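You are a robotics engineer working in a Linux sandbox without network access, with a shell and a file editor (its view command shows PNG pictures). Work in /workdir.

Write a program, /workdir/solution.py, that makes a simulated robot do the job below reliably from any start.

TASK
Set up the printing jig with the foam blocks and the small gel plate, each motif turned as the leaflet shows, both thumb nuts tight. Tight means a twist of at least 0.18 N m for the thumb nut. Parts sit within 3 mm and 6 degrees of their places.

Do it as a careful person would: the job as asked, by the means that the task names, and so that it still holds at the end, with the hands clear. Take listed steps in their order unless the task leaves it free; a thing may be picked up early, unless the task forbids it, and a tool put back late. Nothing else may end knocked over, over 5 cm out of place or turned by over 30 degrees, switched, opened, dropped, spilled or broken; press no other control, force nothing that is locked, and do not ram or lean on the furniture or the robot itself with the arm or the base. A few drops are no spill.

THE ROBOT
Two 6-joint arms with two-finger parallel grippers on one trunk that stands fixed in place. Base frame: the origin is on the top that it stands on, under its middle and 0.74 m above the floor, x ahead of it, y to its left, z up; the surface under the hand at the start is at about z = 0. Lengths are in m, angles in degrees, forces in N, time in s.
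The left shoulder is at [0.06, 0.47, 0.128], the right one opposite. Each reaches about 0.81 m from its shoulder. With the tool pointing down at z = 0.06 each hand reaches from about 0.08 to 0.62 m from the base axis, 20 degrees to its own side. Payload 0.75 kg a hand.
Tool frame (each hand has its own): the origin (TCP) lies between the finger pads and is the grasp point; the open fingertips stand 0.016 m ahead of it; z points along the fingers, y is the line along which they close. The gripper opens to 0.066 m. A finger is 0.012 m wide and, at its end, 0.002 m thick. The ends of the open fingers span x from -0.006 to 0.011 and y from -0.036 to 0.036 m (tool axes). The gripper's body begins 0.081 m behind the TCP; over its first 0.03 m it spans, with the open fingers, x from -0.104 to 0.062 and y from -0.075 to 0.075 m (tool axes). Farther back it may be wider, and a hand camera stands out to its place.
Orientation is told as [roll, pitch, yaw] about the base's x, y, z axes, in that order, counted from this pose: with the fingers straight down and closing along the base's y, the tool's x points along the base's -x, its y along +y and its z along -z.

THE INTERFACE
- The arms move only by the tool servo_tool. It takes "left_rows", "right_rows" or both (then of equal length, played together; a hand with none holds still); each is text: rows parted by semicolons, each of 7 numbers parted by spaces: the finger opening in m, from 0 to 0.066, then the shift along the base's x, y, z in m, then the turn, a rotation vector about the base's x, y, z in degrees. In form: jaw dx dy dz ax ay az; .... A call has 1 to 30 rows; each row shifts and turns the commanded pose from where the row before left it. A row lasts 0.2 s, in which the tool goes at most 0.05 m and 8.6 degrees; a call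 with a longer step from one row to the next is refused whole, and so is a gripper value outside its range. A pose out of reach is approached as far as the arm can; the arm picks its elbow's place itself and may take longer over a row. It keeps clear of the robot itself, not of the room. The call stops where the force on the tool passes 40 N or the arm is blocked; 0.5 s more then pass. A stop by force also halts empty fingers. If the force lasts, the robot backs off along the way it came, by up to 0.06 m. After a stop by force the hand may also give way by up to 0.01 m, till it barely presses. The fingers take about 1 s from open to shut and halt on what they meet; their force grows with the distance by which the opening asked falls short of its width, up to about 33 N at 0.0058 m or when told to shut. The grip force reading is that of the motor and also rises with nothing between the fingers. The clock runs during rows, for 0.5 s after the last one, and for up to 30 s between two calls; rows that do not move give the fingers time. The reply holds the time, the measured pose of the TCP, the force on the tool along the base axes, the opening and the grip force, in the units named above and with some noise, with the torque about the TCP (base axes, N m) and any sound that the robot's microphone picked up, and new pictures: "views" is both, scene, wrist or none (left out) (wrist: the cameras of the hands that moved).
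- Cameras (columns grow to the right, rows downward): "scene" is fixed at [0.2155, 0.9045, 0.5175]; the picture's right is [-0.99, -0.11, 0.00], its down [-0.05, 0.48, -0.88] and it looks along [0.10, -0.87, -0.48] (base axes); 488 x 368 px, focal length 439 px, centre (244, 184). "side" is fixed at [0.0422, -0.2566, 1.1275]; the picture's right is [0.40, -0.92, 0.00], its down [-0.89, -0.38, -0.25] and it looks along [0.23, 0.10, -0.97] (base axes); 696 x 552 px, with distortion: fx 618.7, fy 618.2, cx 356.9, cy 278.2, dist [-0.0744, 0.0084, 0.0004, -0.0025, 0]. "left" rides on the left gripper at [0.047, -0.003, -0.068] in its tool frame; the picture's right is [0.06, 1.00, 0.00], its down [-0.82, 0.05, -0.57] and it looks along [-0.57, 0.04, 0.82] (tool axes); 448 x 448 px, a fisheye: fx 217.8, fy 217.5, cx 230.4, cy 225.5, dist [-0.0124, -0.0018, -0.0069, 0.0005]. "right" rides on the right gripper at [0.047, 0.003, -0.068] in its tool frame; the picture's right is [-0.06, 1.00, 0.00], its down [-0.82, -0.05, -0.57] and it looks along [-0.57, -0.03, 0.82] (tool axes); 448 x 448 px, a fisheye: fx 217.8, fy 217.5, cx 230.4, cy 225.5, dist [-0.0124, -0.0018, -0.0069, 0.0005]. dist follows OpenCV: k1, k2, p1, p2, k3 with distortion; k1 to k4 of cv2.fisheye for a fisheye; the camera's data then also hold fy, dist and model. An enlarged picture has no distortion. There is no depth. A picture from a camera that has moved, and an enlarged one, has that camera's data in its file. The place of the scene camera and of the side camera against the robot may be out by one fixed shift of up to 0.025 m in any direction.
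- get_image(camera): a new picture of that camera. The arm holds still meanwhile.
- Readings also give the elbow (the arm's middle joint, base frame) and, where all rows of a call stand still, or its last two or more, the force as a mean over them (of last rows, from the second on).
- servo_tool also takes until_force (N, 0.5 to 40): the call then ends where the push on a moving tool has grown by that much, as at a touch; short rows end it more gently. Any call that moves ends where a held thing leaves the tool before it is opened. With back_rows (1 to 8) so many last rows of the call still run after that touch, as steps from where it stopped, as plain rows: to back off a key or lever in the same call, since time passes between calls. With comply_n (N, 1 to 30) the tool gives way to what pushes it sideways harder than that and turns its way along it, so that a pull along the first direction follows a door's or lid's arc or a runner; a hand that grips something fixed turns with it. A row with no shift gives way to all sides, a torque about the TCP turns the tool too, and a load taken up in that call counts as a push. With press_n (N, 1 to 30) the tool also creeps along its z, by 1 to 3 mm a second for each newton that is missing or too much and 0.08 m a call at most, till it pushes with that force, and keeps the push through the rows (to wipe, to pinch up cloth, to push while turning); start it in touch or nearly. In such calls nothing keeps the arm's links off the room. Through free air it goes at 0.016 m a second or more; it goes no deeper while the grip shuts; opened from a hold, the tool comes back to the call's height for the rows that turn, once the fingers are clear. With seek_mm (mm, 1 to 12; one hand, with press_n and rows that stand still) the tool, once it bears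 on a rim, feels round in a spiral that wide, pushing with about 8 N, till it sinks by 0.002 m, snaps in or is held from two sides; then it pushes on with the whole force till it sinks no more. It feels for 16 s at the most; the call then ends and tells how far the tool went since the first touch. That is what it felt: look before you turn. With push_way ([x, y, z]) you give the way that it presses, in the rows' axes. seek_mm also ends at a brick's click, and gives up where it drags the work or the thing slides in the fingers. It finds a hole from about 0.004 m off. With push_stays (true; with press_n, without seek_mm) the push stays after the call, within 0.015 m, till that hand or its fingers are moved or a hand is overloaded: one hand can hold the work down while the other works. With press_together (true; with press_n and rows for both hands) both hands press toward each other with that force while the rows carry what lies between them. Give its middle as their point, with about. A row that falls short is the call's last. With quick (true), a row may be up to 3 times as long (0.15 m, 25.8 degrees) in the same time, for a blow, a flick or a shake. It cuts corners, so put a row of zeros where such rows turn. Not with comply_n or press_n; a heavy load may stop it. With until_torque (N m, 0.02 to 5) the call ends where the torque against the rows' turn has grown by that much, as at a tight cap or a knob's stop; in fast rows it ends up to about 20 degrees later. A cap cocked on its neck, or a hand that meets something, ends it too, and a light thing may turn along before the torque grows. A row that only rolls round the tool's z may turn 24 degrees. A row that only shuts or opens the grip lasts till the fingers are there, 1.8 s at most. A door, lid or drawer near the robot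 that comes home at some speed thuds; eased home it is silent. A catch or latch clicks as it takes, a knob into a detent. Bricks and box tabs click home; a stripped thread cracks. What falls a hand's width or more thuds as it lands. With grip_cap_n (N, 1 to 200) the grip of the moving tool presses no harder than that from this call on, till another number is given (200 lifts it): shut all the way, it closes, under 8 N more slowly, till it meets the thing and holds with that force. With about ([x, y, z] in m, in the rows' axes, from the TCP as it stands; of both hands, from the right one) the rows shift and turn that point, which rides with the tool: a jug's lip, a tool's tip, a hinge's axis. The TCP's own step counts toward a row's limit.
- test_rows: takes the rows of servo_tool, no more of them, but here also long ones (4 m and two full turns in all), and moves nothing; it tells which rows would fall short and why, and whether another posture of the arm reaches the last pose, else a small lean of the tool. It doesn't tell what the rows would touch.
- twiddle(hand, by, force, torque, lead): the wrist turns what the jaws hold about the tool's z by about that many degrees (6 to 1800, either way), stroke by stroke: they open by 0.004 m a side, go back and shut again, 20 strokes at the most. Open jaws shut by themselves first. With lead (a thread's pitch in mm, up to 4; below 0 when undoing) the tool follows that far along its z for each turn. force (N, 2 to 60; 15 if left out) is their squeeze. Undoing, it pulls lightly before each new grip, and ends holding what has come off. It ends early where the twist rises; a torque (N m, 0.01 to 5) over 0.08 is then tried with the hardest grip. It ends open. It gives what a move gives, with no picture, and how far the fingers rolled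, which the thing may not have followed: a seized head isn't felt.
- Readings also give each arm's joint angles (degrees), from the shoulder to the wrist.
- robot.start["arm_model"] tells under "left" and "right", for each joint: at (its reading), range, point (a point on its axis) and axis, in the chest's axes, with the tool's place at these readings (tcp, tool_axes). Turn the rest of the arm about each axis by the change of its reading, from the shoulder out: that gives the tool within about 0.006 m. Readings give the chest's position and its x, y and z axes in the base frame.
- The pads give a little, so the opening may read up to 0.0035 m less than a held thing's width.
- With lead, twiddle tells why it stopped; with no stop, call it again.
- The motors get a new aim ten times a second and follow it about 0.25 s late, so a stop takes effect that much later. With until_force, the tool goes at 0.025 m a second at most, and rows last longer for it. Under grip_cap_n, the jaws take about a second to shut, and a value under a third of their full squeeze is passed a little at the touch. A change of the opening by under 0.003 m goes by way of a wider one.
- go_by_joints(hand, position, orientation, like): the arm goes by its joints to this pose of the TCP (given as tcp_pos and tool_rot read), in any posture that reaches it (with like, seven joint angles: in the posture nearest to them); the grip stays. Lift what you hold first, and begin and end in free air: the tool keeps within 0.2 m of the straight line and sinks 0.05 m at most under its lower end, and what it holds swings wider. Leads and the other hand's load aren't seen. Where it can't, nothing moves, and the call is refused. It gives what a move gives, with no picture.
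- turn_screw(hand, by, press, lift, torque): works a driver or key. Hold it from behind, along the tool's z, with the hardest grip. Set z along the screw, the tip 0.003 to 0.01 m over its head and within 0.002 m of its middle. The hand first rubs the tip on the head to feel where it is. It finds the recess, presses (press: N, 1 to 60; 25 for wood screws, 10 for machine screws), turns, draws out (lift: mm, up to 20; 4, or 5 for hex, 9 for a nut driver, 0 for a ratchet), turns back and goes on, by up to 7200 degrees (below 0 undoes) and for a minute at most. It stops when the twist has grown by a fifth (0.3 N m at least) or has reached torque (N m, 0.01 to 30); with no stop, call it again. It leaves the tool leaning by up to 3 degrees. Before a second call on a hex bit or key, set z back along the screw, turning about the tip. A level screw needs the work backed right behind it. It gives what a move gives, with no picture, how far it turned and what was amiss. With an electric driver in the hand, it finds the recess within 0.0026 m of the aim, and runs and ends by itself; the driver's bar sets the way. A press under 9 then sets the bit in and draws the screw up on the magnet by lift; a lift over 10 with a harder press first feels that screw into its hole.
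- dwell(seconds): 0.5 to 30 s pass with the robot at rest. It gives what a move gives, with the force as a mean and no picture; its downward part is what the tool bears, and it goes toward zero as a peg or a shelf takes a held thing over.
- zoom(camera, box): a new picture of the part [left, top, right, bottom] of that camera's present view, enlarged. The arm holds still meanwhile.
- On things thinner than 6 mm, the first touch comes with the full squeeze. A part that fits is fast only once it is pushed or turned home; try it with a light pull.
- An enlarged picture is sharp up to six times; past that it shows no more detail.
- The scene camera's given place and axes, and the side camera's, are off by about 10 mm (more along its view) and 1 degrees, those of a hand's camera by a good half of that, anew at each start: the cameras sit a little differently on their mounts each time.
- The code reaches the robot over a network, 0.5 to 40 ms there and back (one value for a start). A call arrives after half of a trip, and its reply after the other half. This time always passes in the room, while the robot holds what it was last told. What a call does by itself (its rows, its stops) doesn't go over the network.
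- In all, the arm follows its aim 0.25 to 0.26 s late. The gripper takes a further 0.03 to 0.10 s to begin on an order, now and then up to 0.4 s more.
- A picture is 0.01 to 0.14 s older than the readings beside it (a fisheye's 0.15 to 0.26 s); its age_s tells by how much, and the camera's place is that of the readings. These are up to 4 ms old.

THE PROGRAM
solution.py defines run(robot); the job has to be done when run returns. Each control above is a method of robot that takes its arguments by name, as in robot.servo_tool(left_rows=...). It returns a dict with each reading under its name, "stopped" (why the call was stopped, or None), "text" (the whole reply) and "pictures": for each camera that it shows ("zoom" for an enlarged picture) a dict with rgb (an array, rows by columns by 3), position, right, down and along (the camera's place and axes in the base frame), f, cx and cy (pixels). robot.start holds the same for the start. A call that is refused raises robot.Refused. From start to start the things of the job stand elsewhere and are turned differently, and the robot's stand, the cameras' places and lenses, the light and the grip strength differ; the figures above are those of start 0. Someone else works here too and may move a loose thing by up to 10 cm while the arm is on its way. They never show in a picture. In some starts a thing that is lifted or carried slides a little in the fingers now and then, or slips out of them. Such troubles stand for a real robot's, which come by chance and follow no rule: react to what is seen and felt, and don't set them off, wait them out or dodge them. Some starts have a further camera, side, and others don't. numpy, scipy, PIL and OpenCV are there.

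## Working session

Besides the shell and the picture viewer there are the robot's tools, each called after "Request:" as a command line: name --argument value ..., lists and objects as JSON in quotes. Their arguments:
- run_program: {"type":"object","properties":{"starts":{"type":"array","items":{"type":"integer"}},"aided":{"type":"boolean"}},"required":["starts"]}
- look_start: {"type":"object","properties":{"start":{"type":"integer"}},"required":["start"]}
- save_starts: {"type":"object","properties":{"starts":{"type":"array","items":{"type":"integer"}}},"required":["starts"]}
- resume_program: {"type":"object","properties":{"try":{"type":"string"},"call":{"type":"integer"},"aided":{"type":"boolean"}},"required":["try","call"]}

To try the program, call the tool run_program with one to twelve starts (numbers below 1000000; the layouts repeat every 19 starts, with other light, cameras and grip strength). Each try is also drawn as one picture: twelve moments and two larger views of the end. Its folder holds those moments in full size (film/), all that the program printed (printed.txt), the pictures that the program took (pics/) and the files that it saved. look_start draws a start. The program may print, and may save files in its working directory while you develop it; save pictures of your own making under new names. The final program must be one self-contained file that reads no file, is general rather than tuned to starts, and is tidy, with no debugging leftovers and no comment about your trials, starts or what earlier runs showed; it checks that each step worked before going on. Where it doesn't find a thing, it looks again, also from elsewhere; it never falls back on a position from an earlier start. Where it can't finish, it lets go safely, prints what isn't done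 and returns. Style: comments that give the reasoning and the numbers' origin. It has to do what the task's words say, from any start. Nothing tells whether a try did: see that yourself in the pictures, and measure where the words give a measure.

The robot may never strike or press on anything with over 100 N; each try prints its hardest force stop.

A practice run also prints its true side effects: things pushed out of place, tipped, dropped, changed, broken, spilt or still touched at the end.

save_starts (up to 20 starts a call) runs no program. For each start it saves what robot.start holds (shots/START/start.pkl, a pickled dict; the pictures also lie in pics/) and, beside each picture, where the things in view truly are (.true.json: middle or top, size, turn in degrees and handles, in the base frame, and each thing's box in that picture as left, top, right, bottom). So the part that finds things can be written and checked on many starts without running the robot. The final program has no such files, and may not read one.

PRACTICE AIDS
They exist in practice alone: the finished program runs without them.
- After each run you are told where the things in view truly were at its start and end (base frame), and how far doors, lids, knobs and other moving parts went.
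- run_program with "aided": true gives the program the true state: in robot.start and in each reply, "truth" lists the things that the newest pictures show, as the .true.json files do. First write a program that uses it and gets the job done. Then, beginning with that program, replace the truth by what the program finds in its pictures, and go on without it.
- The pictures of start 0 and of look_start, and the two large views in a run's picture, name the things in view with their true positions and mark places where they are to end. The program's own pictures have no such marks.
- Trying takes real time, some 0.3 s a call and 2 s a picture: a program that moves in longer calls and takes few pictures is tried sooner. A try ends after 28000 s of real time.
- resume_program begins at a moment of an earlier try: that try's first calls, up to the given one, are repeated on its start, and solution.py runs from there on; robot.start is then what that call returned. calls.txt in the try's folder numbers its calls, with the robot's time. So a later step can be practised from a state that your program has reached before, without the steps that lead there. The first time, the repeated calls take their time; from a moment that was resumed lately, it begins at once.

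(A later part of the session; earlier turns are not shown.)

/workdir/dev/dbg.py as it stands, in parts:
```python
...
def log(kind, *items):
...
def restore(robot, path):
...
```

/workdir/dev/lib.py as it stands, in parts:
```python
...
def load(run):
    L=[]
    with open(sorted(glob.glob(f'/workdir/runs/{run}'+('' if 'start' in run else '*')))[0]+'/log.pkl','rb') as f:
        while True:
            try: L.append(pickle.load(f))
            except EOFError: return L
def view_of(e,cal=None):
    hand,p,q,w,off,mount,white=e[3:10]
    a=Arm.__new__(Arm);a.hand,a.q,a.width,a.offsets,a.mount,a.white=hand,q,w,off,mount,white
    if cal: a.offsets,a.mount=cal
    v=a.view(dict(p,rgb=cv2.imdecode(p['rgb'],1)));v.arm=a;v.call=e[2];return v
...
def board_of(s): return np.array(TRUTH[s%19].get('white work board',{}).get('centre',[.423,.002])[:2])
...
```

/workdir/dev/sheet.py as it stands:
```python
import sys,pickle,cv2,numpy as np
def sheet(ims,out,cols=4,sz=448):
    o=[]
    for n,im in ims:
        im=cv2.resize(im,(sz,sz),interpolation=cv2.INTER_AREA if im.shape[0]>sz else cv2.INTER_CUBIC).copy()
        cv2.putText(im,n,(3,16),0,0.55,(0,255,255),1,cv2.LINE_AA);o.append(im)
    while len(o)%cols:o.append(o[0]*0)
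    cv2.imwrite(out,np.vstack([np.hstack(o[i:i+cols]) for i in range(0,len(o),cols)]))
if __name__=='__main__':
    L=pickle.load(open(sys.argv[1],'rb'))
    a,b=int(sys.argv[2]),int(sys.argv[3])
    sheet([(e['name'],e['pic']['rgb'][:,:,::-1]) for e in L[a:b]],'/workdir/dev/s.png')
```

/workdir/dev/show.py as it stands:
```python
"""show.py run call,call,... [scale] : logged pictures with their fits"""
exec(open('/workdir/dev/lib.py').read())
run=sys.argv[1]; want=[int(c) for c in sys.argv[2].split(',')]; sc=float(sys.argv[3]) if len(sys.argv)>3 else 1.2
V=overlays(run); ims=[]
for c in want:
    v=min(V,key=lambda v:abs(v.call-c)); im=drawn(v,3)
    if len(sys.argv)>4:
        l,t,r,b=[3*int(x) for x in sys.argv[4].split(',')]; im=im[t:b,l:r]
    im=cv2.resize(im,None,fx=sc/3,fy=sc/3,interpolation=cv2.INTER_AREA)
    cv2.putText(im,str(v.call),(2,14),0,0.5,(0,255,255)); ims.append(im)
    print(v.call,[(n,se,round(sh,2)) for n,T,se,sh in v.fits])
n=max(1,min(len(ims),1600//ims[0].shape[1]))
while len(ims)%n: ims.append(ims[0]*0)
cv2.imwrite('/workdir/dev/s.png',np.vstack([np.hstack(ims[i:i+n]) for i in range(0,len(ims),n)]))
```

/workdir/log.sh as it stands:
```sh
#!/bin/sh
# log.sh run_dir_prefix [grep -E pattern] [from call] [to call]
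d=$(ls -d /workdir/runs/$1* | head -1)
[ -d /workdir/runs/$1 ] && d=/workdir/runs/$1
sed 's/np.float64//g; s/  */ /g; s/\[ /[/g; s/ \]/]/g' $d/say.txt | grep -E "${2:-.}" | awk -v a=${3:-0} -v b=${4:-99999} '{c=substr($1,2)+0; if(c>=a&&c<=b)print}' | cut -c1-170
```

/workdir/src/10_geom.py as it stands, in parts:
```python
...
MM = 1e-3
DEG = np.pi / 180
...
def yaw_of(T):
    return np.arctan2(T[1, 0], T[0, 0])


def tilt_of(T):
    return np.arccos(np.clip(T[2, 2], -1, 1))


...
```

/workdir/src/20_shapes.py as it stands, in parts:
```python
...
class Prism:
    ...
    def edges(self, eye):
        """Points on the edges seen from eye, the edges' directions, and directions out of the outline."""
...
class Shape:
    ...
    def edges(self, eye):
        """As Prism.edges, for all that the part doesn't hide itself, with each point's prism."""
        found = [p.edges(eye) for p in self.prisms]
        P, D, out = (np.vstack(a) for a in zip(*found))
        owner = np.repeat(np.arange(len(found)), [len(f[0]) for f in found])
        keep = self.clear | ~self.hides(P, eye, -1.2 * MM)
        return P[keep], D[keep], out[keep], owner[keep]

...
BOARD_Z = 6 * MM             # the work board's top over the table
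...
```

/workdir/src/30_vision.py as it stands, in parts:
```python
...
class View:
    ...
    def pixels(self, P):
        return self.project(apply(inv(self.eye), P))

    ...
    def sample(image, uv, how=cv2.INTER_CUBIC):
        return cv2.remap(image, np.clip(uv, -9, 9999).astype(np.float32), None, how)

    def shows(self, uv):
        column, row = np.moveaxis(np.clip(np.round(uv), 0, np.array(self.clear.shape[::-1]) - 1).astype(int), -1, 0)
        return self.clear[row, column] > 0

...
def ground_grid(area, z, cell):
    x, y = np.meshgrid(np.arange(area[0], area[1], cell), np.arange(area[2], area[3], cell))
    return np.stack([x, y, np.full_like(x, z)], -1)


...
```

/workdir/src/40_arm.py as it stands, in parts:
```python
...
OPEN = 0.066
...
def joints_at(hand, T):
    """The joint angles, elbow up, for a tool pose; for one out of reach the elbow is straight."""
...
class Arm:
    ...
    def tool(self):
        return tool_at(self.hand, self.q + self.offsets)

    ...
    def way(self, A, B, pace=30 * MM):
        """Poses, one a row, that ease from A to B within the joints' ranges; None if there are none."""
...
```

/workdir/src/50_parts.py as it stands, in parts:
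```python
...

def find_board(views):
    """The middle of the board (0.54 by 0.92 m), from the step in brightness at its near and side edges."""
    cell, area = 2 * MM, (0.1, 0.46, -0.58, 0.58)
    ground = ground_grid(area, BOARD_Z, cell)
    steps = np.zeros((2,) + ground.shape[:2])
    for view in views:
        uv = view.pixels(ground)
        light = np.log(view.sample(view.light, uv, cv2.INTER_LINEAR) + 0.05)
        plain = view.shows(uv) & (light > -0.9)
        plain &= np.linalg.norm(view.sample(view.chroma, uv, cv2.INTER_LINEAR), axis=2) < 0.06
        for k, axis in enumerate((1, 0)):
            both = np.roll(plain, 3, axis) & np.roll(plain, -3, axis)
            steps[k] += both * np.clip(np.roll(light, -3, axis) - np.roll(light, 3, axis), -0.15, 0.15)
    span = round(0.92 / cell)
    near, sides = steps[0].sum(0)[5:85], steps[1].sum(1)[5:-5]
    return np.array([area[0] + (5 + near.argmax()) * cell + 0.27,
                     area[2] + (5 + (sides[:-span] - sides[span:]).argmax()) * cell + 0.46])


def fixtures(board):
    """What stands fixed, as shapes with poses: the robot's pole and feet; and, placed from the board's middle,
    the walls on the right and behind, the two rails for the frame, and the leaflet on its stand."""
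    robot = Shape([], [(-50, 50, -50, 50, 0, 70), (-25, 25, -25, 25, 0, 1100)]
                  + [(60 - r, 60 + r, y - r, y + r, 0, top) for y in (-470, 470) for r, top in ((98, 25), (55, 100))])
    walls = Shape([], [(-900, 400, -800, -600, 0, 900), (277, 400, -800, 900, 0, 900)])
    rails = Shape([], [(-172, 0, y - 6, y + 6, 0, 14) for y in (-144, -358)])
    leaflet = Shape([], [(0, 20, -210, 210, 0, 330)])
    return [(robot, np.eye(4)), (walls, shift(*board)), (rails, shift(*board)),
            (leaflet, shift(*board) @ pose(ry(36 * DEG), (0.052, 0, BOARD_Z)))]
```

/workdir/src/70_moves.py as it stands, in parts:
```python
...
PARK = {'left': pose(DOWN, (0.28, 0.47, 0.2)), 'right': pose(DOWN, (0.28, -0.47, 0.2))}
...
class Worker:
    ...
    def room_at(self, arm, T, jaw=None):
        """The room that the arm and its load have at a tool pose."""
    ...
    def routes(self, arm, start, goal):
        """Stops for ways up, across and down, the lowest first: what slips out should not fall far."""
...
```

View /workdir/dev/s.png

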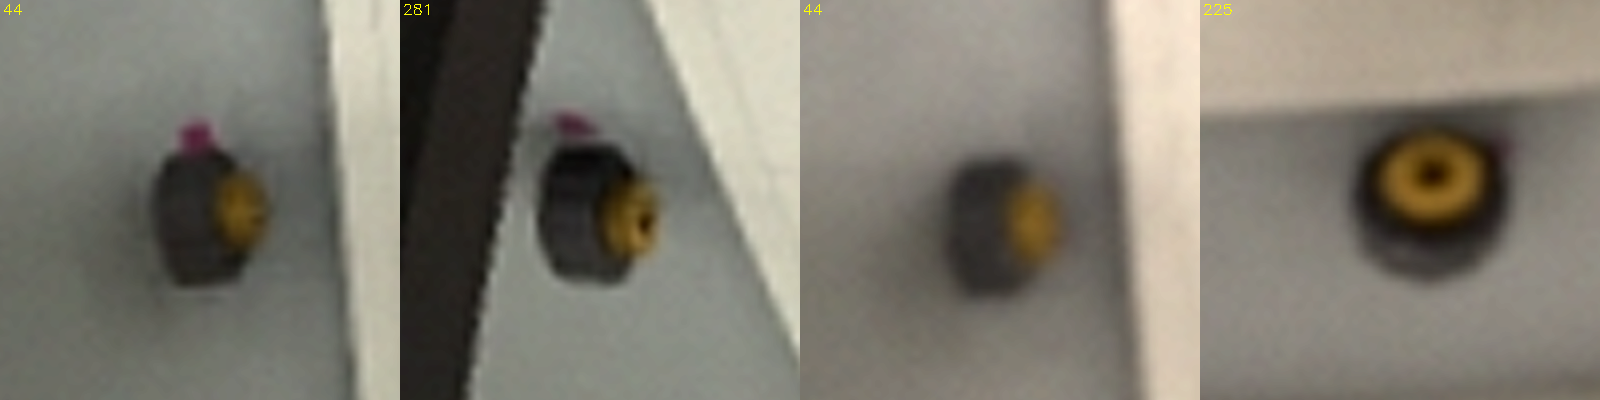

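```bash
cd /workdir && ./log.sh 028_start14 . 248 345 | cut -c1-140 | grep -v poke | head -60; python3 dev/show.py 028_start3 262,264 1.5; cp dev/s.png dev/s1.png;  python3 dev/show.py 028_start14 260,269 1.5; python3 -c "
import cv2,numpy as np
a=cv2.imread('dev/s1.png');b=cv2.imread('dev/s.png');cv2.imwrite('dev/s.png',np.vstack([a[:560],b[:560]]))"
```

```text
[248 470s p54] plan frame ('right', 180, -40, 14) 8.22 True
[250 475s p55] seen frame [-0.21 0.22 0.18] [-0.5 -1.03 -0.37] tilt 0.31 z 19.82 0.03
[255 482s p55] grip [-0.09 -0.95 -0.07] width 13.00
[257 486s p56] hold frame 198 0.71 [-0.02 0.31 0.17] [-1.4 -0.23 0.8] tip in part [-7.47 70.25 6.58] w 13.00
[257 486s p56] doubt jig 418 0.66
[259 488s p57] hold frame 198 0.72 [0.03 0.01 0.] [-0.03 -0.02 -0.01] tip in part [-7.44 70.27 6.55] w 13.00
[259 488s p57] doubt jig 416 0.68
[261 490s p58] hold frame 198 0.72 [0.02 0.02 0.02] [-0. -0.01 -0.02] tip in part [-7.42 70.29 6.54] w 13.00
[261 490s p58] doubt jig 413 0.68
[262 491s p58] at [0. 0. 19.] -> [-0.15 0.08 19.94] [0.01 0.03 -0.18] drop 0.00
[263 493s p58] at [0. 0. 8.] -> [-1.8 0.7 19.05] [0.49 1.17 -0.34] drop 0.00
[264 495s p58] at [0. 0. -6.] -> [-3.75 2.74 17.71] [1.36 2.22 -0.23] drop 0.00
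[264 495s p58] wiggle 17.71
[265 499s p58] wiggle 18.96
[266 502s p58] wiggle 19.10
[269 507s p59] hold frame 198 0.73 [0.37 -0.37 -0.4] [-0.29 0.11 -0.17] tip in part [-7.58 70.17 6.3] w 13.00
[269 507s p59] doubt jig 381 0.68
[270 509s p59] at [0. 0. 19.] -> [-1.64 -0.98 19.79] [-0.18 -0.06 0.15] drop 0.75
[271 510s p59] at [0. 0. 8.] -> [-2.6 0.3 18.52] [0.35 1.17 0.13] drop 0.75
[272 513s p59] at [0. 0. -6.] -> [-3.95 2.15 17.62] [0.96 1.91 -0.02] drop 0.75
[272 513s p59] wiggle 17.62
[273 516s p59] wiggle 18.74
[274 520s p59] wiggle 18.70
[277 525s p60] hold frame 193 0.71 [0.06 -0.37 -0.01] [0.15 0.01 0.3] tip in part [-7.71 70.16 5.98] w 13.00
[277 525s p60] doubt jig 352 0.66
[278 526s p60] at [0. 0. 19.] -> [-1.65 -0.88 19.68] [-0.09 -0.05 0.15] drop 0.75
[279 528s p60] at [0. 0. 8.] -> [-2.84 0.09 18.22] [0.44 1.2 0.03] drop 0.75
[280 530s p60] at [0. 0. -6.] -> [-3.79 1.66 17.24] [1.03 2.04 -0.01] drop 0.75
[280 530s p60] wiggle 17.24
[281 534s p60] wiggle 18.28
[282 537s p60] wiggle 18.50
[287 544s p61] doubt frame 252 0.55
[287 544s p61] PLACED frame [6.45 -2.21 11.03] [0.59 -4.13 -2.14]
[287 544s p61] plan frame ('left', 0, -20, 14) 2.40 True
[290 553s p62] doubt frame 221 0.59
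[290 553s p62] seen frame [0.48 1.14 -0.6] [-3.77 2.49 -7.84] tilt 2.73 z 36.77 0.03
[294 559s p62] grip [-1.36 0.01 -1.] width 13.30
[296 561s p63] hold frame 156 0.81 [-0.4 2.69 0.59] [0.11 -0.86 -0.01] tip in part [6.09 70.75 7.04] w 13.30
[298 562s p64] hold frame 159 0.80 [0.21 -0.3 -0.21] [-0.1 0.1 -0.36] tip in part [5.98 70.71 7.11] w 13.30
[299 564s p64] at [0. 0. 19.] -> [0.04 -0.07 17.98] [0.02 0.07 0.] drop 0.00
[300 565s p64] at [0. 0. 8.] -> [0.74 0.29 7.24] [-0.08 0.14 0.4] drop 0.00
[301 567s p64] at [0. 0. -6.] -> [0.64 1.01 1.87] [-0.08 -0.38 0.41] drop 0.00
[305 571s p65] PLACED frame [0.42 0.93 1.77] [0.32 0.04 0.13]
[314 587s p65] plan frame ('left', 180, 20, 14) 2.40 True
[317 597s p66] seen frame [-0.18 0.04 0.08] [-0.13 0.48 0.46] tilt 0.48 z 37.19 0.03
[322 604s p66] grip [-0.34 0.09 -0.72] width 13.40
[324 605s p67] hold frame 232 0.80 [0.28 -0.02 -0.14] [-1.48 0.75 -0.07] tip in part [5.49 69.29 5.1] w 13.40
[324 605s p67] doubt jig 79 0.70
[325 607s p67] at [0. 0. 19.] -> [0.15 1.02 19.98] [-0.06 0.1 -0.] drop 0.00
[326 608s p67] at [0. 0. 8.] -> [-0.18 1.4 8.5] [0.09 0. -0.22] drop 0.00
[327 610s p67] at [0. 0. -6.] -> [0.23 1.62 1.6] [0.17 -0.2 -0.24] drop 0.00
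[331 613s p68] PLACED frame [0.91 0.15 2.77] [-0.22 0.11 0.01]
[340 632s p68] plan frame ('left', 180, 20, 14) 2.40 True
[342 636s p69] seen frame [0. -0.06 0.02] [0.26 0.2 -0.55] tilt 0.50 z 36.90 0.03
262 [('frame', 222, np.float64(0.79))]
264 []
259 [('frame', 198, np.float64(0.72)), ('jig', 416, np.float64(0.68))]
269 [('frame', 198, np.float64(0.73)), ('jig', 381, np.float64(0.68))]
```

View /workdir/dev/s.png

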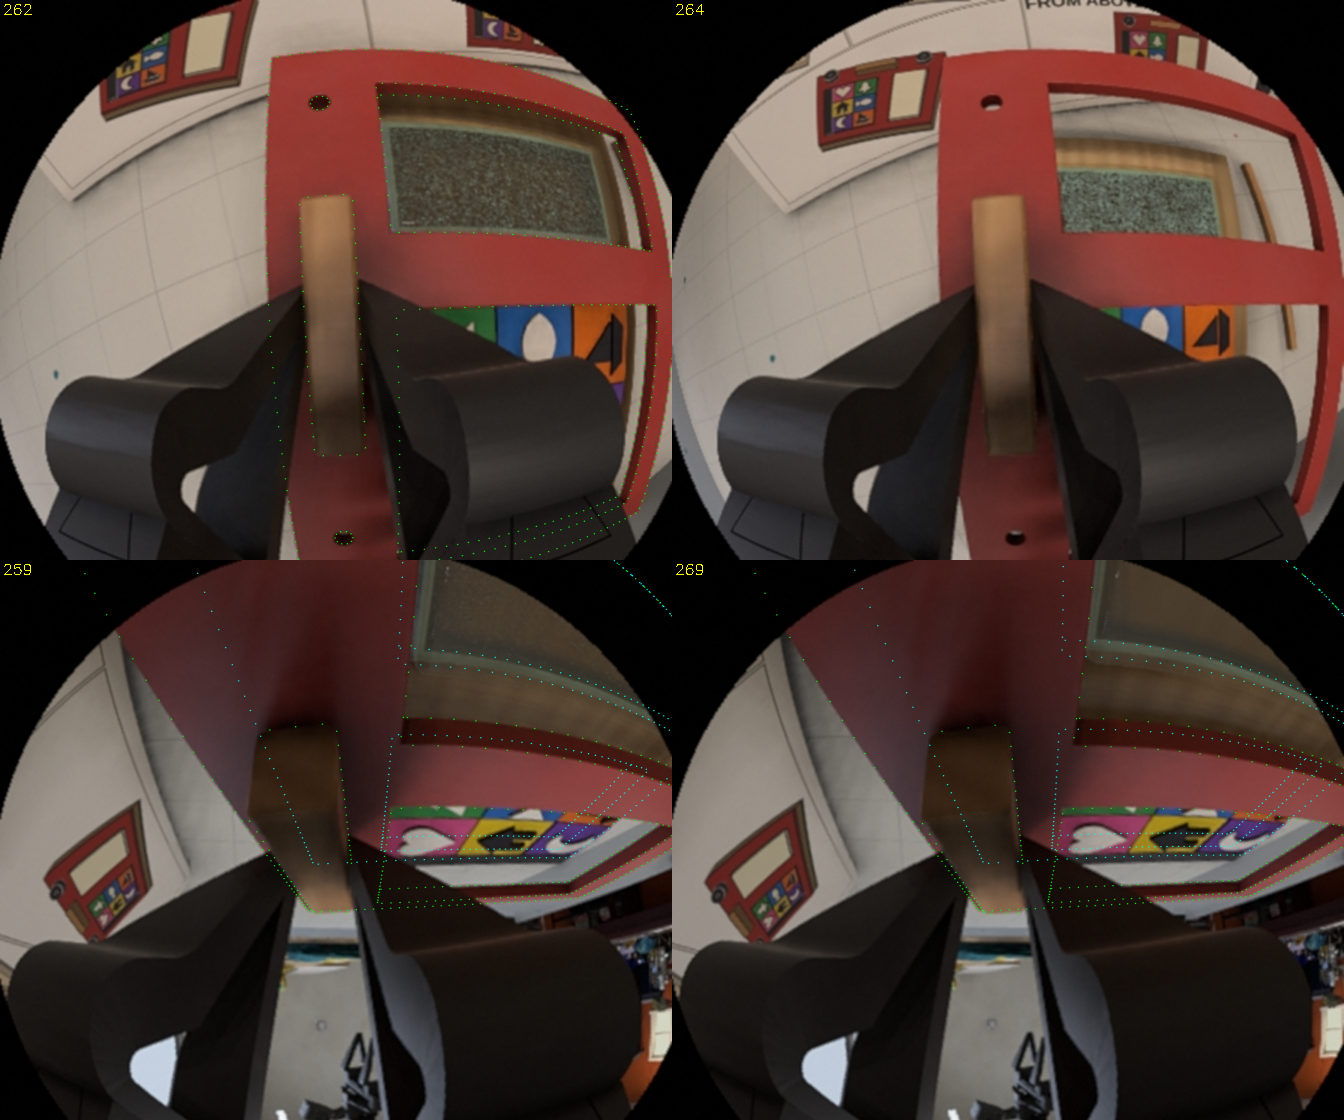

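```bash
cd /workdir && cat > dev/t12.py <<'E'
exec(open('/workdir/dev/lib.py').read())
for run in sys.argv[1:]:
  print(run);held=None;o=[]
  for e in load(run):
    if e[0]=='picture': hand=e[3];held=None
    if e[0]=='hold': held=e[3]
    if e[0]=='locate' and e[3]=='jig' and e[5]:
        T=e[5][0];o.append((e[2],hand[0],held,(T[:3,3]/MM).round(1),round(yaw_of(T)/DEG,1),round(tilt_of(T)/DEG,1),e[5][1],round(e[5][2],2)))
  k=[i for i,x in enumerate(o) if x[2]=='frame']
  for x in o[k[0]-3:k[0]+7]: print(*x)
E
python3 dev/t12.py 028_start14 028_start16 028_start5 028_start7 028_start2
```

```text
028_start14
218 r gel [381.   -0.6  27.8] -70.4 0.4 438 0.78
230 r None [381.3  -0.5  28.5] -70.3 0.6 470 0.81
242 r None [381.   -0.8  28.3] -70.3 0.3 361 0.76
257 r frame [380.3  -0.2  26.9] -69.5 0.3 418 0.66
259 r frame [379.8   0.7  25.9] -69.2 0.4 416 0.68
261 r frame [379.4   1.4  25.2] -68.8 0.8 413 0.68
269 r frame [380.3   1.6  25.7] -68.3 0.8 381 0.68
277 r frame [379.8   1.   25.8] -68.6 0.8 352 0.66
296 l frame [381.7  -3.   27.5] -70.5 0.6 400 0.78
298 l frame [381.8  -3.   27. ] -70.5 0.6 359 0.77
028_start16
181 l None [366.9 -47.9  28.9] -90.1 0.4 188 0.83
207 r gel [366.2 -47.4  28.2] -89.6 0.5 532 0.79
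216 r None [366.4 -47.5  28.7] -89.6 0.5 554 0.8
230 r frame [366.1 -47.7  27.8] -89.7 0.5 615 0.74
232 r frame [365.7 -47.8  27.3] -89.7 0.6 637 0.75
255 r frame [365.7 -47.8  27.2] -89.7 0.6 636 0.75
281 r frame [365.9 -47.5  27.3] -89.7 0.6 641 0.76
304 r frame [366.1 -47.7  27.6] -89.7 0.6 633 0.75
330 r frame [366.  -47.8  26.9] -89.7 0.6 630 0.74
356 r frame [366.1 -47.5  27.4] -89.6 0.6 637 0.75
028_start5
248 r None [358.2 -46.1  28.1] -90.0 0.4 718 0.77
260 r None [358.3 -46.2  28. ] -90.0 0.3 721 0.77
272 r None [358.3 -46.1  28.1] -90.0 0.3 718 0.77
286 r frame [358.  -46.4  27.8] -89.9 0.2 663 0.76
309 r frame [358.4 -46.4  27.8] -89.9 0.3 662 0.76
335 r frame [358.3 -46.5  27.5] -89.9 0.3 661 0.76
337 r frame [358.3 -46.6  27.5] -89.9 0.3 671 0.76
363 r frame [358.4 -46.6  27.7] -89.9 0.2 659 0.76
386 r frame [358.2 -46.7  26.8] -90.0 0.2 660 0.76
412 r frame [358.4 -46.2  27.4] -89.9 0.3 665 0.76
028_start7
181 l None [333.5 -48.7  27.6] -78.0 0.2 167 0.83
209 r gel [332.6 -48.3  27.6] -78.0 0.3 461 0.77
218 r None [332.7 -48.2  28.1] -77.9 0.4 465 0.81
232 r frame [332.5 -47.9  28.2] -77.0 0.6 200 0.79
234 r frame [332.3 -48.2  28. ] -76.9 0.6 214 0.79
261 r nut [332.8 -47.7  27.8] -77.5 0.2 754 0.73
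288 r None [331.6 -49.2  27.8] -78.3 0.5 680 0.77
313 r None [331.6 -49.1  28. ] -78.3 0.5 722 0.73
339 r None [331.8 -49.   27.8] -78.2 0.5 668 0.76
362 r None [331.9 -49.   27.8] -78.2 0.5 676 0.76
028_start2
204 l gel [340.7 -49.1  28.3] -176.1 0.5 541 0.74
206 l gel [340.6 -49.1  28.3] -176.2 0.5 530 0.75
215 l None [341.1 -49.3  28.8] -176.0 0.5 663 0.77
233 r frame [340.6 -49.4  27.4] -175.6 0.2 598 0.75
261 r nut [341.4 -48.2  28.7] -176.0 0.5 212 0.78
287 r None [341.1 -49.   28.4] -175.9 0.4 533 0.79
311 r None [341.1 -48.9  28.2] -175.9 0.4 525 0.78
334 r None [341.2 -48.6  28.2] -175.9 0.5 495 0.77
357 r None [341.5 -48.4  28.3] -176.0 0.4 518 0.78
381 r None [341.6 -48.3  28.3] -176.0 0.4 488 0.78
```

```bash
cd /workdir && ls runs/028_start10/*.pkl; cat > dev/t13.py <<'E'
exec(open('/workdir/dev/lib.py').read())
exec(open('/workdir/dev/dbg.py').read().split('class Counted')[1].split('def state_of')[1].join(['def state_of','']))
CLOCK=[0,0,0]
def say(*a): print(*a)
job=restore(None,sys.argv[1])
E
cat > /tmp/a.py <<'E'
exec(open('/workdir/dev/t13.py').read())
arm=job.arms[1];print(arm.q/DEG,arm.tool[:3,3]);goal=PARK['right'];start=arm.tool
print('room',job.room_at(arm,start,OPEN), joints_at('right',goal)/DEG)
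for stops in job.routes(arm,start,goal):
    ways=[arm.way(A,B) for A,B in zip([start]+stops,stops+[goal])]
    print([w is not None for w in ways], None not in ways and [round(job.room_at(arm,T,OPEN)/MM) for T in stops[:1]+sum(ways[1:-1],[])])
for n,p in job.scene.parts.items(): print(n,p.T is not None and p.T[:3,3]/MM)
E
python3 /tmp/a.py runs/028_start10/state_5_150.pkl | cut -c1-200
```

```text
runs/028_start10/log.pkl
runs/028_start10/state_0_48.pkl
runs/028_start10/state_1_67.pkl
runs/028_start10/state_2_82.pkl
runs/028_start10/state_3_97.pkl
runs/028_start10/state_4_113.pkl
runs/028_start10/state_5_150.pkl
[59.72 32.82 70.63  0.84 74.13 60.11] [ 0.31 -0.03  0.08]
room 0.025 [  0.   -26.22 120.71   0.    85.51   0.  ]
[True, True, True] [25, 25, 25, 25, 25, 25, 25, 25, 25, 14, 0, -12, -20, -26, -27, -24, -17, -6, 4, -5, -11]
[True, True, True] [25, 25, 25, 25, 25, 25, 25, 25, 20, 5, -7, -17, -24, -27, -27, -21, -12, 0, -2, -11]
[True, True, True] [25, 25, 25, 25, 25, 25, 25, 25, 18, 3, -9, -18, -25, -28, -27, -22, -12, 0, -2, -11]
[True, True, True] [25, 25, 25, 25, 25, 25, 25, 25, 16, 2, -10, -19, -25, -28, -27, -22, -12, 0, -2, -11]
[True, True, True] [25, 25, 25, 25, 25, 25, 25, 25, 15, 1, -11, -20, -26, -29, -27, -22, -13, 0, -2, -11]
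[True, True, True] [25, 25, 25, 25, 25, 25, 25, 25, 13, -1, -12, -21, -27, -29, -27, -22, -13, 0, -2, -11]
[True, True, True] [25, 25, 25, 25, 25, 25, 25, 25, 11, -2, -13, -22, -27, -30, -28, -22, -13, 0, -2, -11]
[True, True, True] [25, 25, 25, 25, 25, 25, 25, 25, 9, -4, -15, -23, -29, -31, -29, -23, -13, 0, -2, -11]
[True, True, True, True, True] [25, 25, 25, 25, 25, 25, 25, 25, 25, 25, 25, 25, 25, 25, 25, 25, 17, 9, 2, -3, -5, -4, 1, -1, -11]
[True, True, True, True, True] [25, 25, 25, 25, 25, 25, 25, 25, 25, 25, 25, 25, 25, 25, 25, 25, 17, 9, 2, -3, -5, -4, 1, -1, -11]
[True, True, True, True, True] [25, 25, 25, 25, 25, 25, 25, 25, 25, 25, 25, 25, 25, 25, 25, 25, 17, 9, 2, -3, -5, -4, 1, -1, -11]
[True, True, True, True, True] [25, 25, 25, 25, 25, 25, 25, 25, 25, 25, 25, 25, 25, 25, 25, 25, 17, 9, 2, -3, -5, -4, 1, -1, -11]
[True, True, True, True, True] [25, 25, 25, 25, 25, 25, 25, 25, 25, 25, 25, 25, 25, 25, 25, 17, 9, 2, -3, -5, -4, 1, -1, -11]
[True, True, True, True, True] [25, 25, 25, 25, 25, 25, 25, 25, 25, 25, 25, 25, 25, 25, 25, 17, 9, 2, -3, -5, -4, 1, -1, -11]
[True, True, True, True, True] [25, 25, 25, 25, 25, 25, 25, 25, 25, 25, 25, 25, 25, 25, 25, 17, 9, 2, -3, -5, -4, 1, -1, -11]
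[True, True, True, True, True] [25, 25, 25, 25, 25, 25, 25, 25, 25, 25, 25, 25, 25, 25, 25, 17, 8, 1, -3, -5, -4, 1, -1, -11]
[True, True, True, True, True] [25, 25, 25, 25, 25, 25, 25, 25, 25, 25, 16, 8, 3, 1, 1, -5, -10, -13, -13, -10, -5, 4, -11]
[True, True, True, True, True] [25, 25, 25, 25, 25, 25, 25, 25, 25, 25, 16, 8, 3, 1, 1, -5, -10, -13, -13, -10, -5, 4, -11]
[True, True, True, True, True] [25, 25, 25, 25, 25, 25, 25, 25, 25, 24, 15, 8, 3, 1, 1, -5, -10, -13, -13, -10, -5, 4, -11]
[True, True, True, True, True] [25, 25, 25, 25, 25, 25, 25, 25, 25, 17, 9, 3, 1, 1, -5, -10, -13, -13, -10, -5, 4, -11]
[True, True, True, True, True] [25, 25, 25, 25, 25, 25, 25, 25, 25, 16, 9, 3, 1, 1, -5, -10, -13, -13, -10, -5, 4, -11]
[True, True, True, True, True] [25, 25, 25, 25, 25, 25, 25, 25, 25, 16, 8, 3, 1, 1, -5, -10, -13, -13, -10, -5, 4, -11]
[True, True, True, True, True] [25, 25, 25, 25, 25, 25, 25, 25, 25, 16, 8, 3, 1, 1, -5, -10, -13, -13, -10, -5, 4, -11]
[True, True, True, True, True] [25, 25, 25, 25, 25, 25, 25, 25, 24, 15, 7, 2, 0, 0, -6, -11, -13, -13, -10, -5, 4, -11]
jig [358.59 -48.13  28.18]
frame [ 333.65 -526.31   13.85]
bar [232.61 269.78  28.47]
gel [380.2  289.01  20.97]
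heart [386.84  10.37  38.7 ]
tree [388.05 -30.15  38.7 ]
house [347.54  10.21  38.7 ]
fish [348.88 -30.18  38.69]
moon [289.86 392.28  25.45]
boat [309.03 -30.04  38.67]
nut [ 216.73 -365.54   24.43]
other nut [ 229.91 -294.84   21.92]
```

```bash
cd /workdir && for s in 0 2 3 5 7 10 14 16; do ./log.sh 028_start$s 'board|calibrated r' | cut -c1-120; done; cat > dev/t14.py <<'E'
exec(open('/workdir/dev/lib.py').read())
def survey_views(run):
    L=load(run);last=[e[2] for e in L if e[0]=='search' and e[3]=='frame'][0]
    pics=[e for e in L if e[0]=='picture'];cal={e[3]:(e[7],e[8]) for e in pics}
    return [view_of(e,cal[e[3]]) for e in pics if e[2]<=last]
if __name__=='__main__':
  ims=[]
  for run in sys.argv[1:]:
    V=survey_views(run);g=ground_grid((-.02,.7,-.72,.72),BOARD_Z,.002)
    acc=np.zeros(g.shape);w=np.zeros(g.shape[:2])
    for v in V:
        uv=v.pixels(g);k=v.shows(uv)/np.linalg.norm(g-v.eye[:3,3],axis=2)**8
        acc+=v.sample(v.rgb,uv,cv2.INTER_LINEAR)*k[...,None];w+=k
    ims.append(np.clip(acc/(w[...,None]+1e-9)*1.3,0,255).astype(np.uint8)[::-1,:,::-1]);print(run,find_board(V))
  cv2.imwrite('dev/s.png',np.hstack(ims))
E
python3 dev/t14.py 028_start10 028_start3 028_start0 028_start14
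```

```text
[40 92s p18] calibrated right 14 1.69 [0.79 0.07 -0.33 -1.64 1.6 0.05] [293.24 -102.72 27.98] -177.12
[48 107s p22] board [472. -48.]
[39 89s p18] calibrated right 14 2.28 [-0.22 0.12 -0.09 -0.73 2.35 -1.1] [341.37 -48.86 28.02] -175.72
[47 104s p22] board [468. 2.]
[40 94s p18] calibrated right 14 2.37 [0.2 0.09 -0.4 -1.84 1.09 4.44] [379.15 -62.87 27.82] -14.60
[48 110s p22] board [476. -50.]
[40 91s p18] calibrated right 14 1.59 [0.04 0.05 -0.21 -0.2 2.4 -1.1] [357.02 -46.62 27.96] -90.02
[48 107s p22] board [470. -44.]
[39 91s p18] calibrated right 14 2.40 [1.7 0.46 -0.24 -3.56 -0.19 1.09] [332.27 -48.2 27.85] -78.03
[47 107s p22] board [470. -46.]
[40 91s p18] calibrated right 14 1.49 [0.22 0.42 -0.63 -0.86 2.52 0.23] [358.87 -47.58 27.96] -90.20
[48 106s p22] board [472. 60.]
[40 89s p18] calibrated right 14 2.38 [1.65 0.11 0.27 -3.49 0.65 2.26] [380.37 -1.16 27.89] -70.53
[48 105s p22] board [464. 4.]
[40 92s p18] calibrated right 14 2.04 [1.25 0.02 -0.05 -2.87 -1.48 -0.2] [365.68 -47.22 27.81] -89.90
[48 107s p22] board [478. -44.]
028_start10 [0.47 0.06]
028_start3 [ 0.48 -0.05]
028_start0 [ 0.47 -0.05]
028_start14 [0.46 0.  ]
```

View /workdir/dev/s.png

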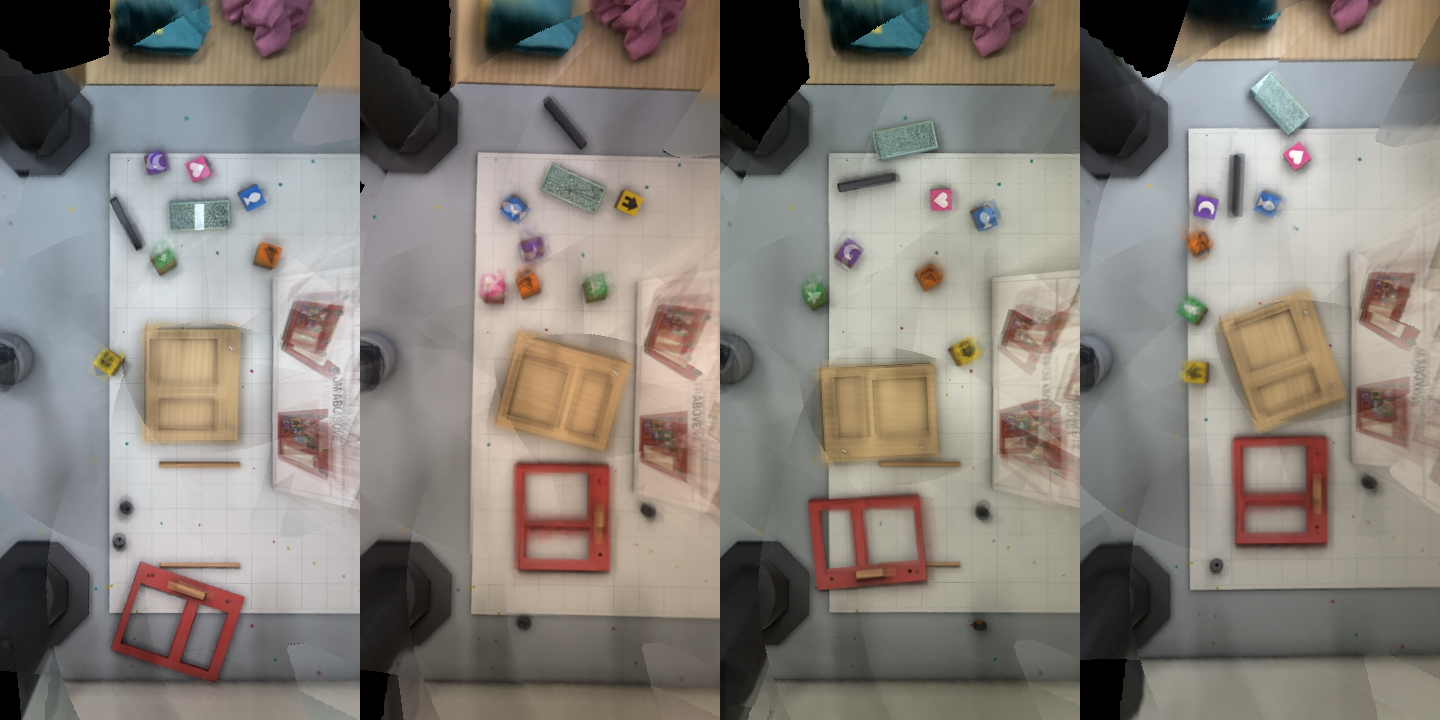

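```bash
cd /workdir && python3 - <<'E'
s=open('src/50_parts.py').read()
i=s.index('def find_board');j=s.index('def fixtures')
s=s[:i]+'''def find_board(views):
    """The middle of the board (0.54 by 0.92 m), from the step in brightness at its near and side edges."""
    cell, area, half = 2 * MM, (0.1, 0.46, -0.6, 0.6), 4
    ground = ground_grid(area, BOARD_Z, cell)
    steps, weights = np.zeros((2, 2) + ground.shape[:2])
    for view in views:
        uv = view.pixels(ground)
        light = np.log(view.sample(view.light, uv, cv2.INTER_LINEAR) + 0.05)
        plain = view.shows(uv) & (light > -1.2)
        plain &= np.linalg.norm(view.sample(view.chroma, uv, cv2.INTER_LINEAR), axis=2) < 0.06
        for k, axis in enumerate((1, 0)):
            # Every place counts once, as its closest pictures show it; no part may lie in the step.
            weight = np.all([np.roll(plain, n, axis) for n in (-half, half)], 0) / np.linalg.norm(ground - view.eye[:3, 3], axis=2) ** 4
            steps[k] += weight * np.clip(np.roll(light, -half, axis) - np.roll(light, half, axis), -0.2, 0.2)
            weights[k] += weight
    steps /= weights + 1
    span, rim = round(0.92 / cell), 3 * half
    near, sides = (np.convolve(s, np.ones(2 * half + 1), 'same')[rim:-rim] for s in (steps[0].sum(0), steps[1].sum(1)))
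    return np.array([area[0] + (rim + near[:75].argmax()) * cell + 0.27,
                     area[2] + (rim + (sides[:-span] - sides[span:]).argmax()) * cell + 0.46])


'''+s[j:]
open('src/50_parts.py','w').write(s)
E
cat > /tmp/a.py <<'E'
__name__='x'
exec(open('/workdir/dev/t14.py').read())
src=open('/workdir/src/50_parts.py').read();src=src[src.index('def find_board'):src.index('def fixtures')].replace('    return np.array([area','    d=sides[:-span] - sides[span:];k=d.argmax();print("y margin %.0f vs %.0f"%(d[k],np.r_[d[:max(k-10,0)],d[k+10:]].max()), end=" ");d=near[:75];k=d.argmax();print("x %.0f vs %.0f"%(d[k],np.r_[d[:max(k-10,0)],d[k+10:]].max()), end=" ")\n    return np.array([area');exec(src)
for run in sorted(os.path.basename(d) for d in glob.glob('/workdir/runs/028_*')+glob.glob('/workdir/runs/010_*')):
    try: V=survey_views(run)
    except Exception as e: print(run,'x');continue
    print(run,(find_board(V)-board_of(int(run.split('start')[1])))/MM)
E
python3 /tmp/a.py; cat runs/028_*/say.txt | grep ' grip ' | sed 's/.*grip \[//; s/\].*//' | python3 -c "
import sys,numpy as np
a=np.array([[float(x) for x in l.split()] for l in sys.stdin]);print(len(a),a.mean(0),a.std(0),np.percentile(abs(a),[50,90,97,100],axis=0))"
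```

```text
010_start0 x
010_start1 x
010_start11 x
010_start12 x
010_start13 x
010_start14 x
010_start2 x
010_start3 x
010_start4 x
010_start7 x
010_start8 x
010_start9 x
y margin 338 vs 157 x 472 vs 114 028_start0 [-5.  2.]
y margin 245 vs 172 x 553 vs 147 028_start10 [-5.  0.]
y margin 352 vs 131 x 498 vs 166 028_start14 [-5.  0.]
y margin 317 vs 193 x 554 vs 193 028_start16 [5. 2.]
y margin 321 vs 168 x 468 vs 128 028_start2 [-3. -2.]
y margin 404 vs 167 x 502 vs 159 028_start3 [ 5. -2.]
y margin 383 vs 171 x 556 vs 164 028_start5 [-7.  2.]
y margin 423 vs 185 x 600 vs 203 028_start7 [-1.  0.]
141 [0.04900709 0.03404255 0.30730496] [0.71066776 0.62441005 0.97915934] [[0.39  0.44  0.58 ]
 [1.27  0.95  1.64 ]
 [1.516 1.298 2.686]
 [2.13  1.98  3.35 ]]
```

```bash
cd /workdir && for s in 0 2 3 5 7 10 14 16; do ./log.sh 028_start$s 'PLACED (tree|heart|fish|house|boat|moon)' | awk -v s=$s '{x=$0; sub(/.*PLACED /,"",x); gsub(/[][]/,"",x); split(x,a," "); if (a[2]^2>4||a[3]^2>4||a[4]^2>6||a[5]^2+a[6]^2>14) print s,$1,x}'; done;  ./log.sh 028_start5 . 198 283 | grep -v 'poke\|wiggle' | cut -c1-130 | head -44
```

```text
0 [88 heart -4.32 0.27 -0.16 -0.65 -0.05 0.36
2 [119 house -5.21 -0.54 -3.63 -3.36 1.15 0.48
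2 [162 moon -0.43 1.17 2.2 5.28 -1.01 0.48
7 [116 house -0.53 -0.22 3.02 2.78 4.28 0.58
7 [137 boat -3.45 0.78 -0.57 0.97 0.68 0.08
7 [160 moon -0.23 0.08 2.62 2.76 0.99 0.34
14 [112 house -2.4 0.48 -3.59 0.02 3.09 0.32
14 [130 boat 0.4 -3.31 -0.85 1.4 0.43 -0.05
14 [153 moon -0.44 -0.05 2.58 2.46 2.22 0.09
16 [98 fish -0.18 -2.91 0.39 2.99 -0.87 1.07
16 [104 fish -1.32 0.74 0.51 3.24 -2.42 0.78
[200 395s p48] grip [0.36 0.09 0.39] width 55.80
[202 400s p49] hold gel 207 0.62 [0.9 -1.22 0.06] [0.87 1.63 1.23] tip in part [-0.94 -1.32 -3.58] w 55.80
[204 401s p50] hold gel 207 0.57 [-0.03 -0.71 0.01] [-0.09 -0.76 0.44] tip in part [-0.91 -0.56 -4.01] w 55.80
[205 404s p50] at [-3. -3. 9.5] -> [-3.78 -2.18 10.43] [-1.91 4.07 -0.06] drop 2.25
[206 405s p50] at [-3. 4. 9.5] -> [-4.51 -1.46 9.8] [-2.63 3.69 -0.08] drop 2.25
[207 406s p50] at [4. 3. 9.5] -> [-0.33 -1.64 9.62] [-2.28 4.21 0.63] drop 2.25
[208 408s p50] at [3. 3. 3.] -> [-0.13 -1.51 9.64] [-0.51 1.39 0.35] drop 2.25
[209 409s p50] at [2. 2. -2.] -> [-0.7 -1.57 9.22] [-0.2 0.67 0.15] drop 2.25
[214 421s p51] hold gel 205 0.59 [-0.38 0.82 -0.17] [-0.04 0.4 1.32] tip in part [-0.78 -0.92 -5.35] w 55.80
[215 423s p51] at [-3. -3. 9.5] -> [-4.38 -3.4 11.37] [-2.29 4.25 -0.09] drop 3.00
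[216 424s p51] at [-3. 4. 9.5] -> [-4.46 -0.27 10.18] [-2.11 4.05 0.11] drop 3.00
[217 425s p51] at [4. 3. 9.5] -> [-0.1 -0.71 10.08] [-2.16 3.86 0.71] drop 3.00
[218 427s p51] at [3. 3. 3.] -> [-0.29 -0.91 8.9] [-0.59 1.47 0.32] drop 3.00
[219 428s p51] at [2. 2. -2.] -> [-0.95 -0.68 8.7] [0.04 0.63 0.2] drop 3.00
[224 440s p52] hold gel 205 0.61 [0.55 1.97 -0.12] [0.22 0.01 0.03] tip in part [-0.82 -0.98 -5.4] w 55.80
[225 442s p52] at [-3. -3. 9.5] -> [-3.77 -3.66 11.08] [-1.95 3.81 -0.07] drop 3.00
[226 443s p52] at [-3. 4. 9.5] -> [-4.58 0.46 11.29] [-2.17 3.72 0.03] drop 3.00
[227 445s p52] at [4. 3. 9.5] -> [-0.19 0.26 10.85] [-2.01 3.93 0.43] drop 3.00
[228 446s p52] at [3. 3. 3.] -> [-0.65 -0.08 9.14] [-0.54 1.25 0.16] drop 3.00
[229 447s p52] at [2. 2. -2.] -> [-0.64 -0.02 8.84] [0.28 0.51 0.05] drop 3.00
[236 461s p53] PLACED gel [-1.18 -0.64 6.06] [0.07 8.08 -0.51]
[248 480s p54] PLACED gel [-0.05 -0.67 5.33] [0.27 11.13 -0.34]
[260 497s p55] PLACED gel [0.82 -0.71 5.56] [0.85 10.79 -0.03]
[272 516s p56] PLACED gel [-1.09 0.6 3.08] [1.9 -0.32 -0.18]
[278 526s p56] plan frame ('right', 0, 10, 14) 1.28 True
[280 529s p57] seen frame [0.06 0.44 -0.12] [0.35 -0.21 1.06] tilt 4.75 z 17.87 0.03
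[283 535s p57] grip [-0.37 -0.03 -0.45] width 13.10
```

```bash
cd /workdir && cat > /tmp/a.py <<'E'
exec(open('/workdir/dev/lib.py').read())
for run,a,b in (('028_start10',133,139),('028_start3',102,105)):
  for e in load(run):
    if e[0]=='rows' and a<=e[2]<=b: print(e[2],round(e[1],1),e[4],e[5][:3,3]/MM,e[6][:3,3]/MM,joints_at(e[3],e[6])/DEG,round(e[7]*1e3,1))
E
python3 /tmp/a.py; for s in 0 2 3 5 7 10 14 16; do ./log.sh 028_start$s 'spot|doubt (tree|heart|fish|house|boat|moon|bar|gel)' 50| sed "s/^/$s /" | cut -c1-100 | head -8; done
```

```text
134 295.6 4 [161.11  -8.19  48.77] [159.76 -14.69  45.32] [ 77.74  27.66  86.07  -0.25  66.44 -12.01] 54.0
135 297.2 5 [164.19  -8.75  30.84] [161.88 -15.56  28.16] [ 77.5   28.99  87.41  -0.34  63.75 -11.93] 54.0
136 298.1 2 [161.75  -8.31  31.16] [161.41 -18.67  25.49] [ 77.48  29.29  87.46  -0.36  64.41 -11.94] 54.0
137 299.1 2 [160.23  -4.28  41.83] [161.57 -16.77  26.  ] [ 77.45  29.22  87.47  -0.21  63.89 -12.24] 54.0
138 300.0 2 [160.82  -2.55  45.99] [161.58 -15.87  28.28] [ 77.5   29.04  87.29  -0.27  64.03 -12.16] 54.0
139 301.8 2 [161.13  -2.46  46.51] [161.5  -14.76  30.35] [ 77.6   28.85  87.19  -0.43  63.99 -11.88] 38.8
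103 238.3 4 [512.96 322.94  75.03] [516.65 318.88  48.11] [-10.49  33.59  77.66 -19.77  75.3  -68.66] 53.6
104 239.8 5 [512.32 323.64  44.64] [515.67 318.54  28.49] [-10.54  35.34  78.65 -20.02  73.27 -68.05] 53.6
105 241.3 2 [512.32 323.64  44.64] [514.21 318.91  26.65] [-10.51  35.38  78.98 -20.08  73.18 -68.02] 38.6
0 [162 348s p42] spot moon 1 (array([232.52, 208.12, 25.65]), -37, 0, (0.86))
0 [173 368s p44] spot moon 1 (array([229.2 , 202.09, 25.9]), -38, 1, (0.87))
0 [206 423s p51] spot bar 1 (array([270.38, 354.69, 24.92]), 103, 0, (0.87))
0 [240 488s p56] spot gel 1 (array([347.16, 437.16, 15.89]), 101, 1, (0.8))
0 [288 570s p63] spot frame 3 (array([280.52, -240.38, 35.96]), -177, 11, (0.82))
2 [119 244s p38] doubt house 112 0.62
2 [182 369s p48] doubt bar 82 0.60
2 [189 384s p49] doubt bar 74 0.62
3 [165 361s p43] spot moon 3 (array([289.32, -5.82, 49.67]), -17, 2, (0.86))
5 [124 268s p36] doubt house 112 0.56
14 [112 244s p34] doubt house 112 0.62
16 [126 267s p36] doubt house 112 0.56
16 [128 276s p37] doubt boat 118 0.00
16 [130 278s p38] spot boat 1 (array([606.07, 273.75, 23.96]), 40, 2, (0.83))
```

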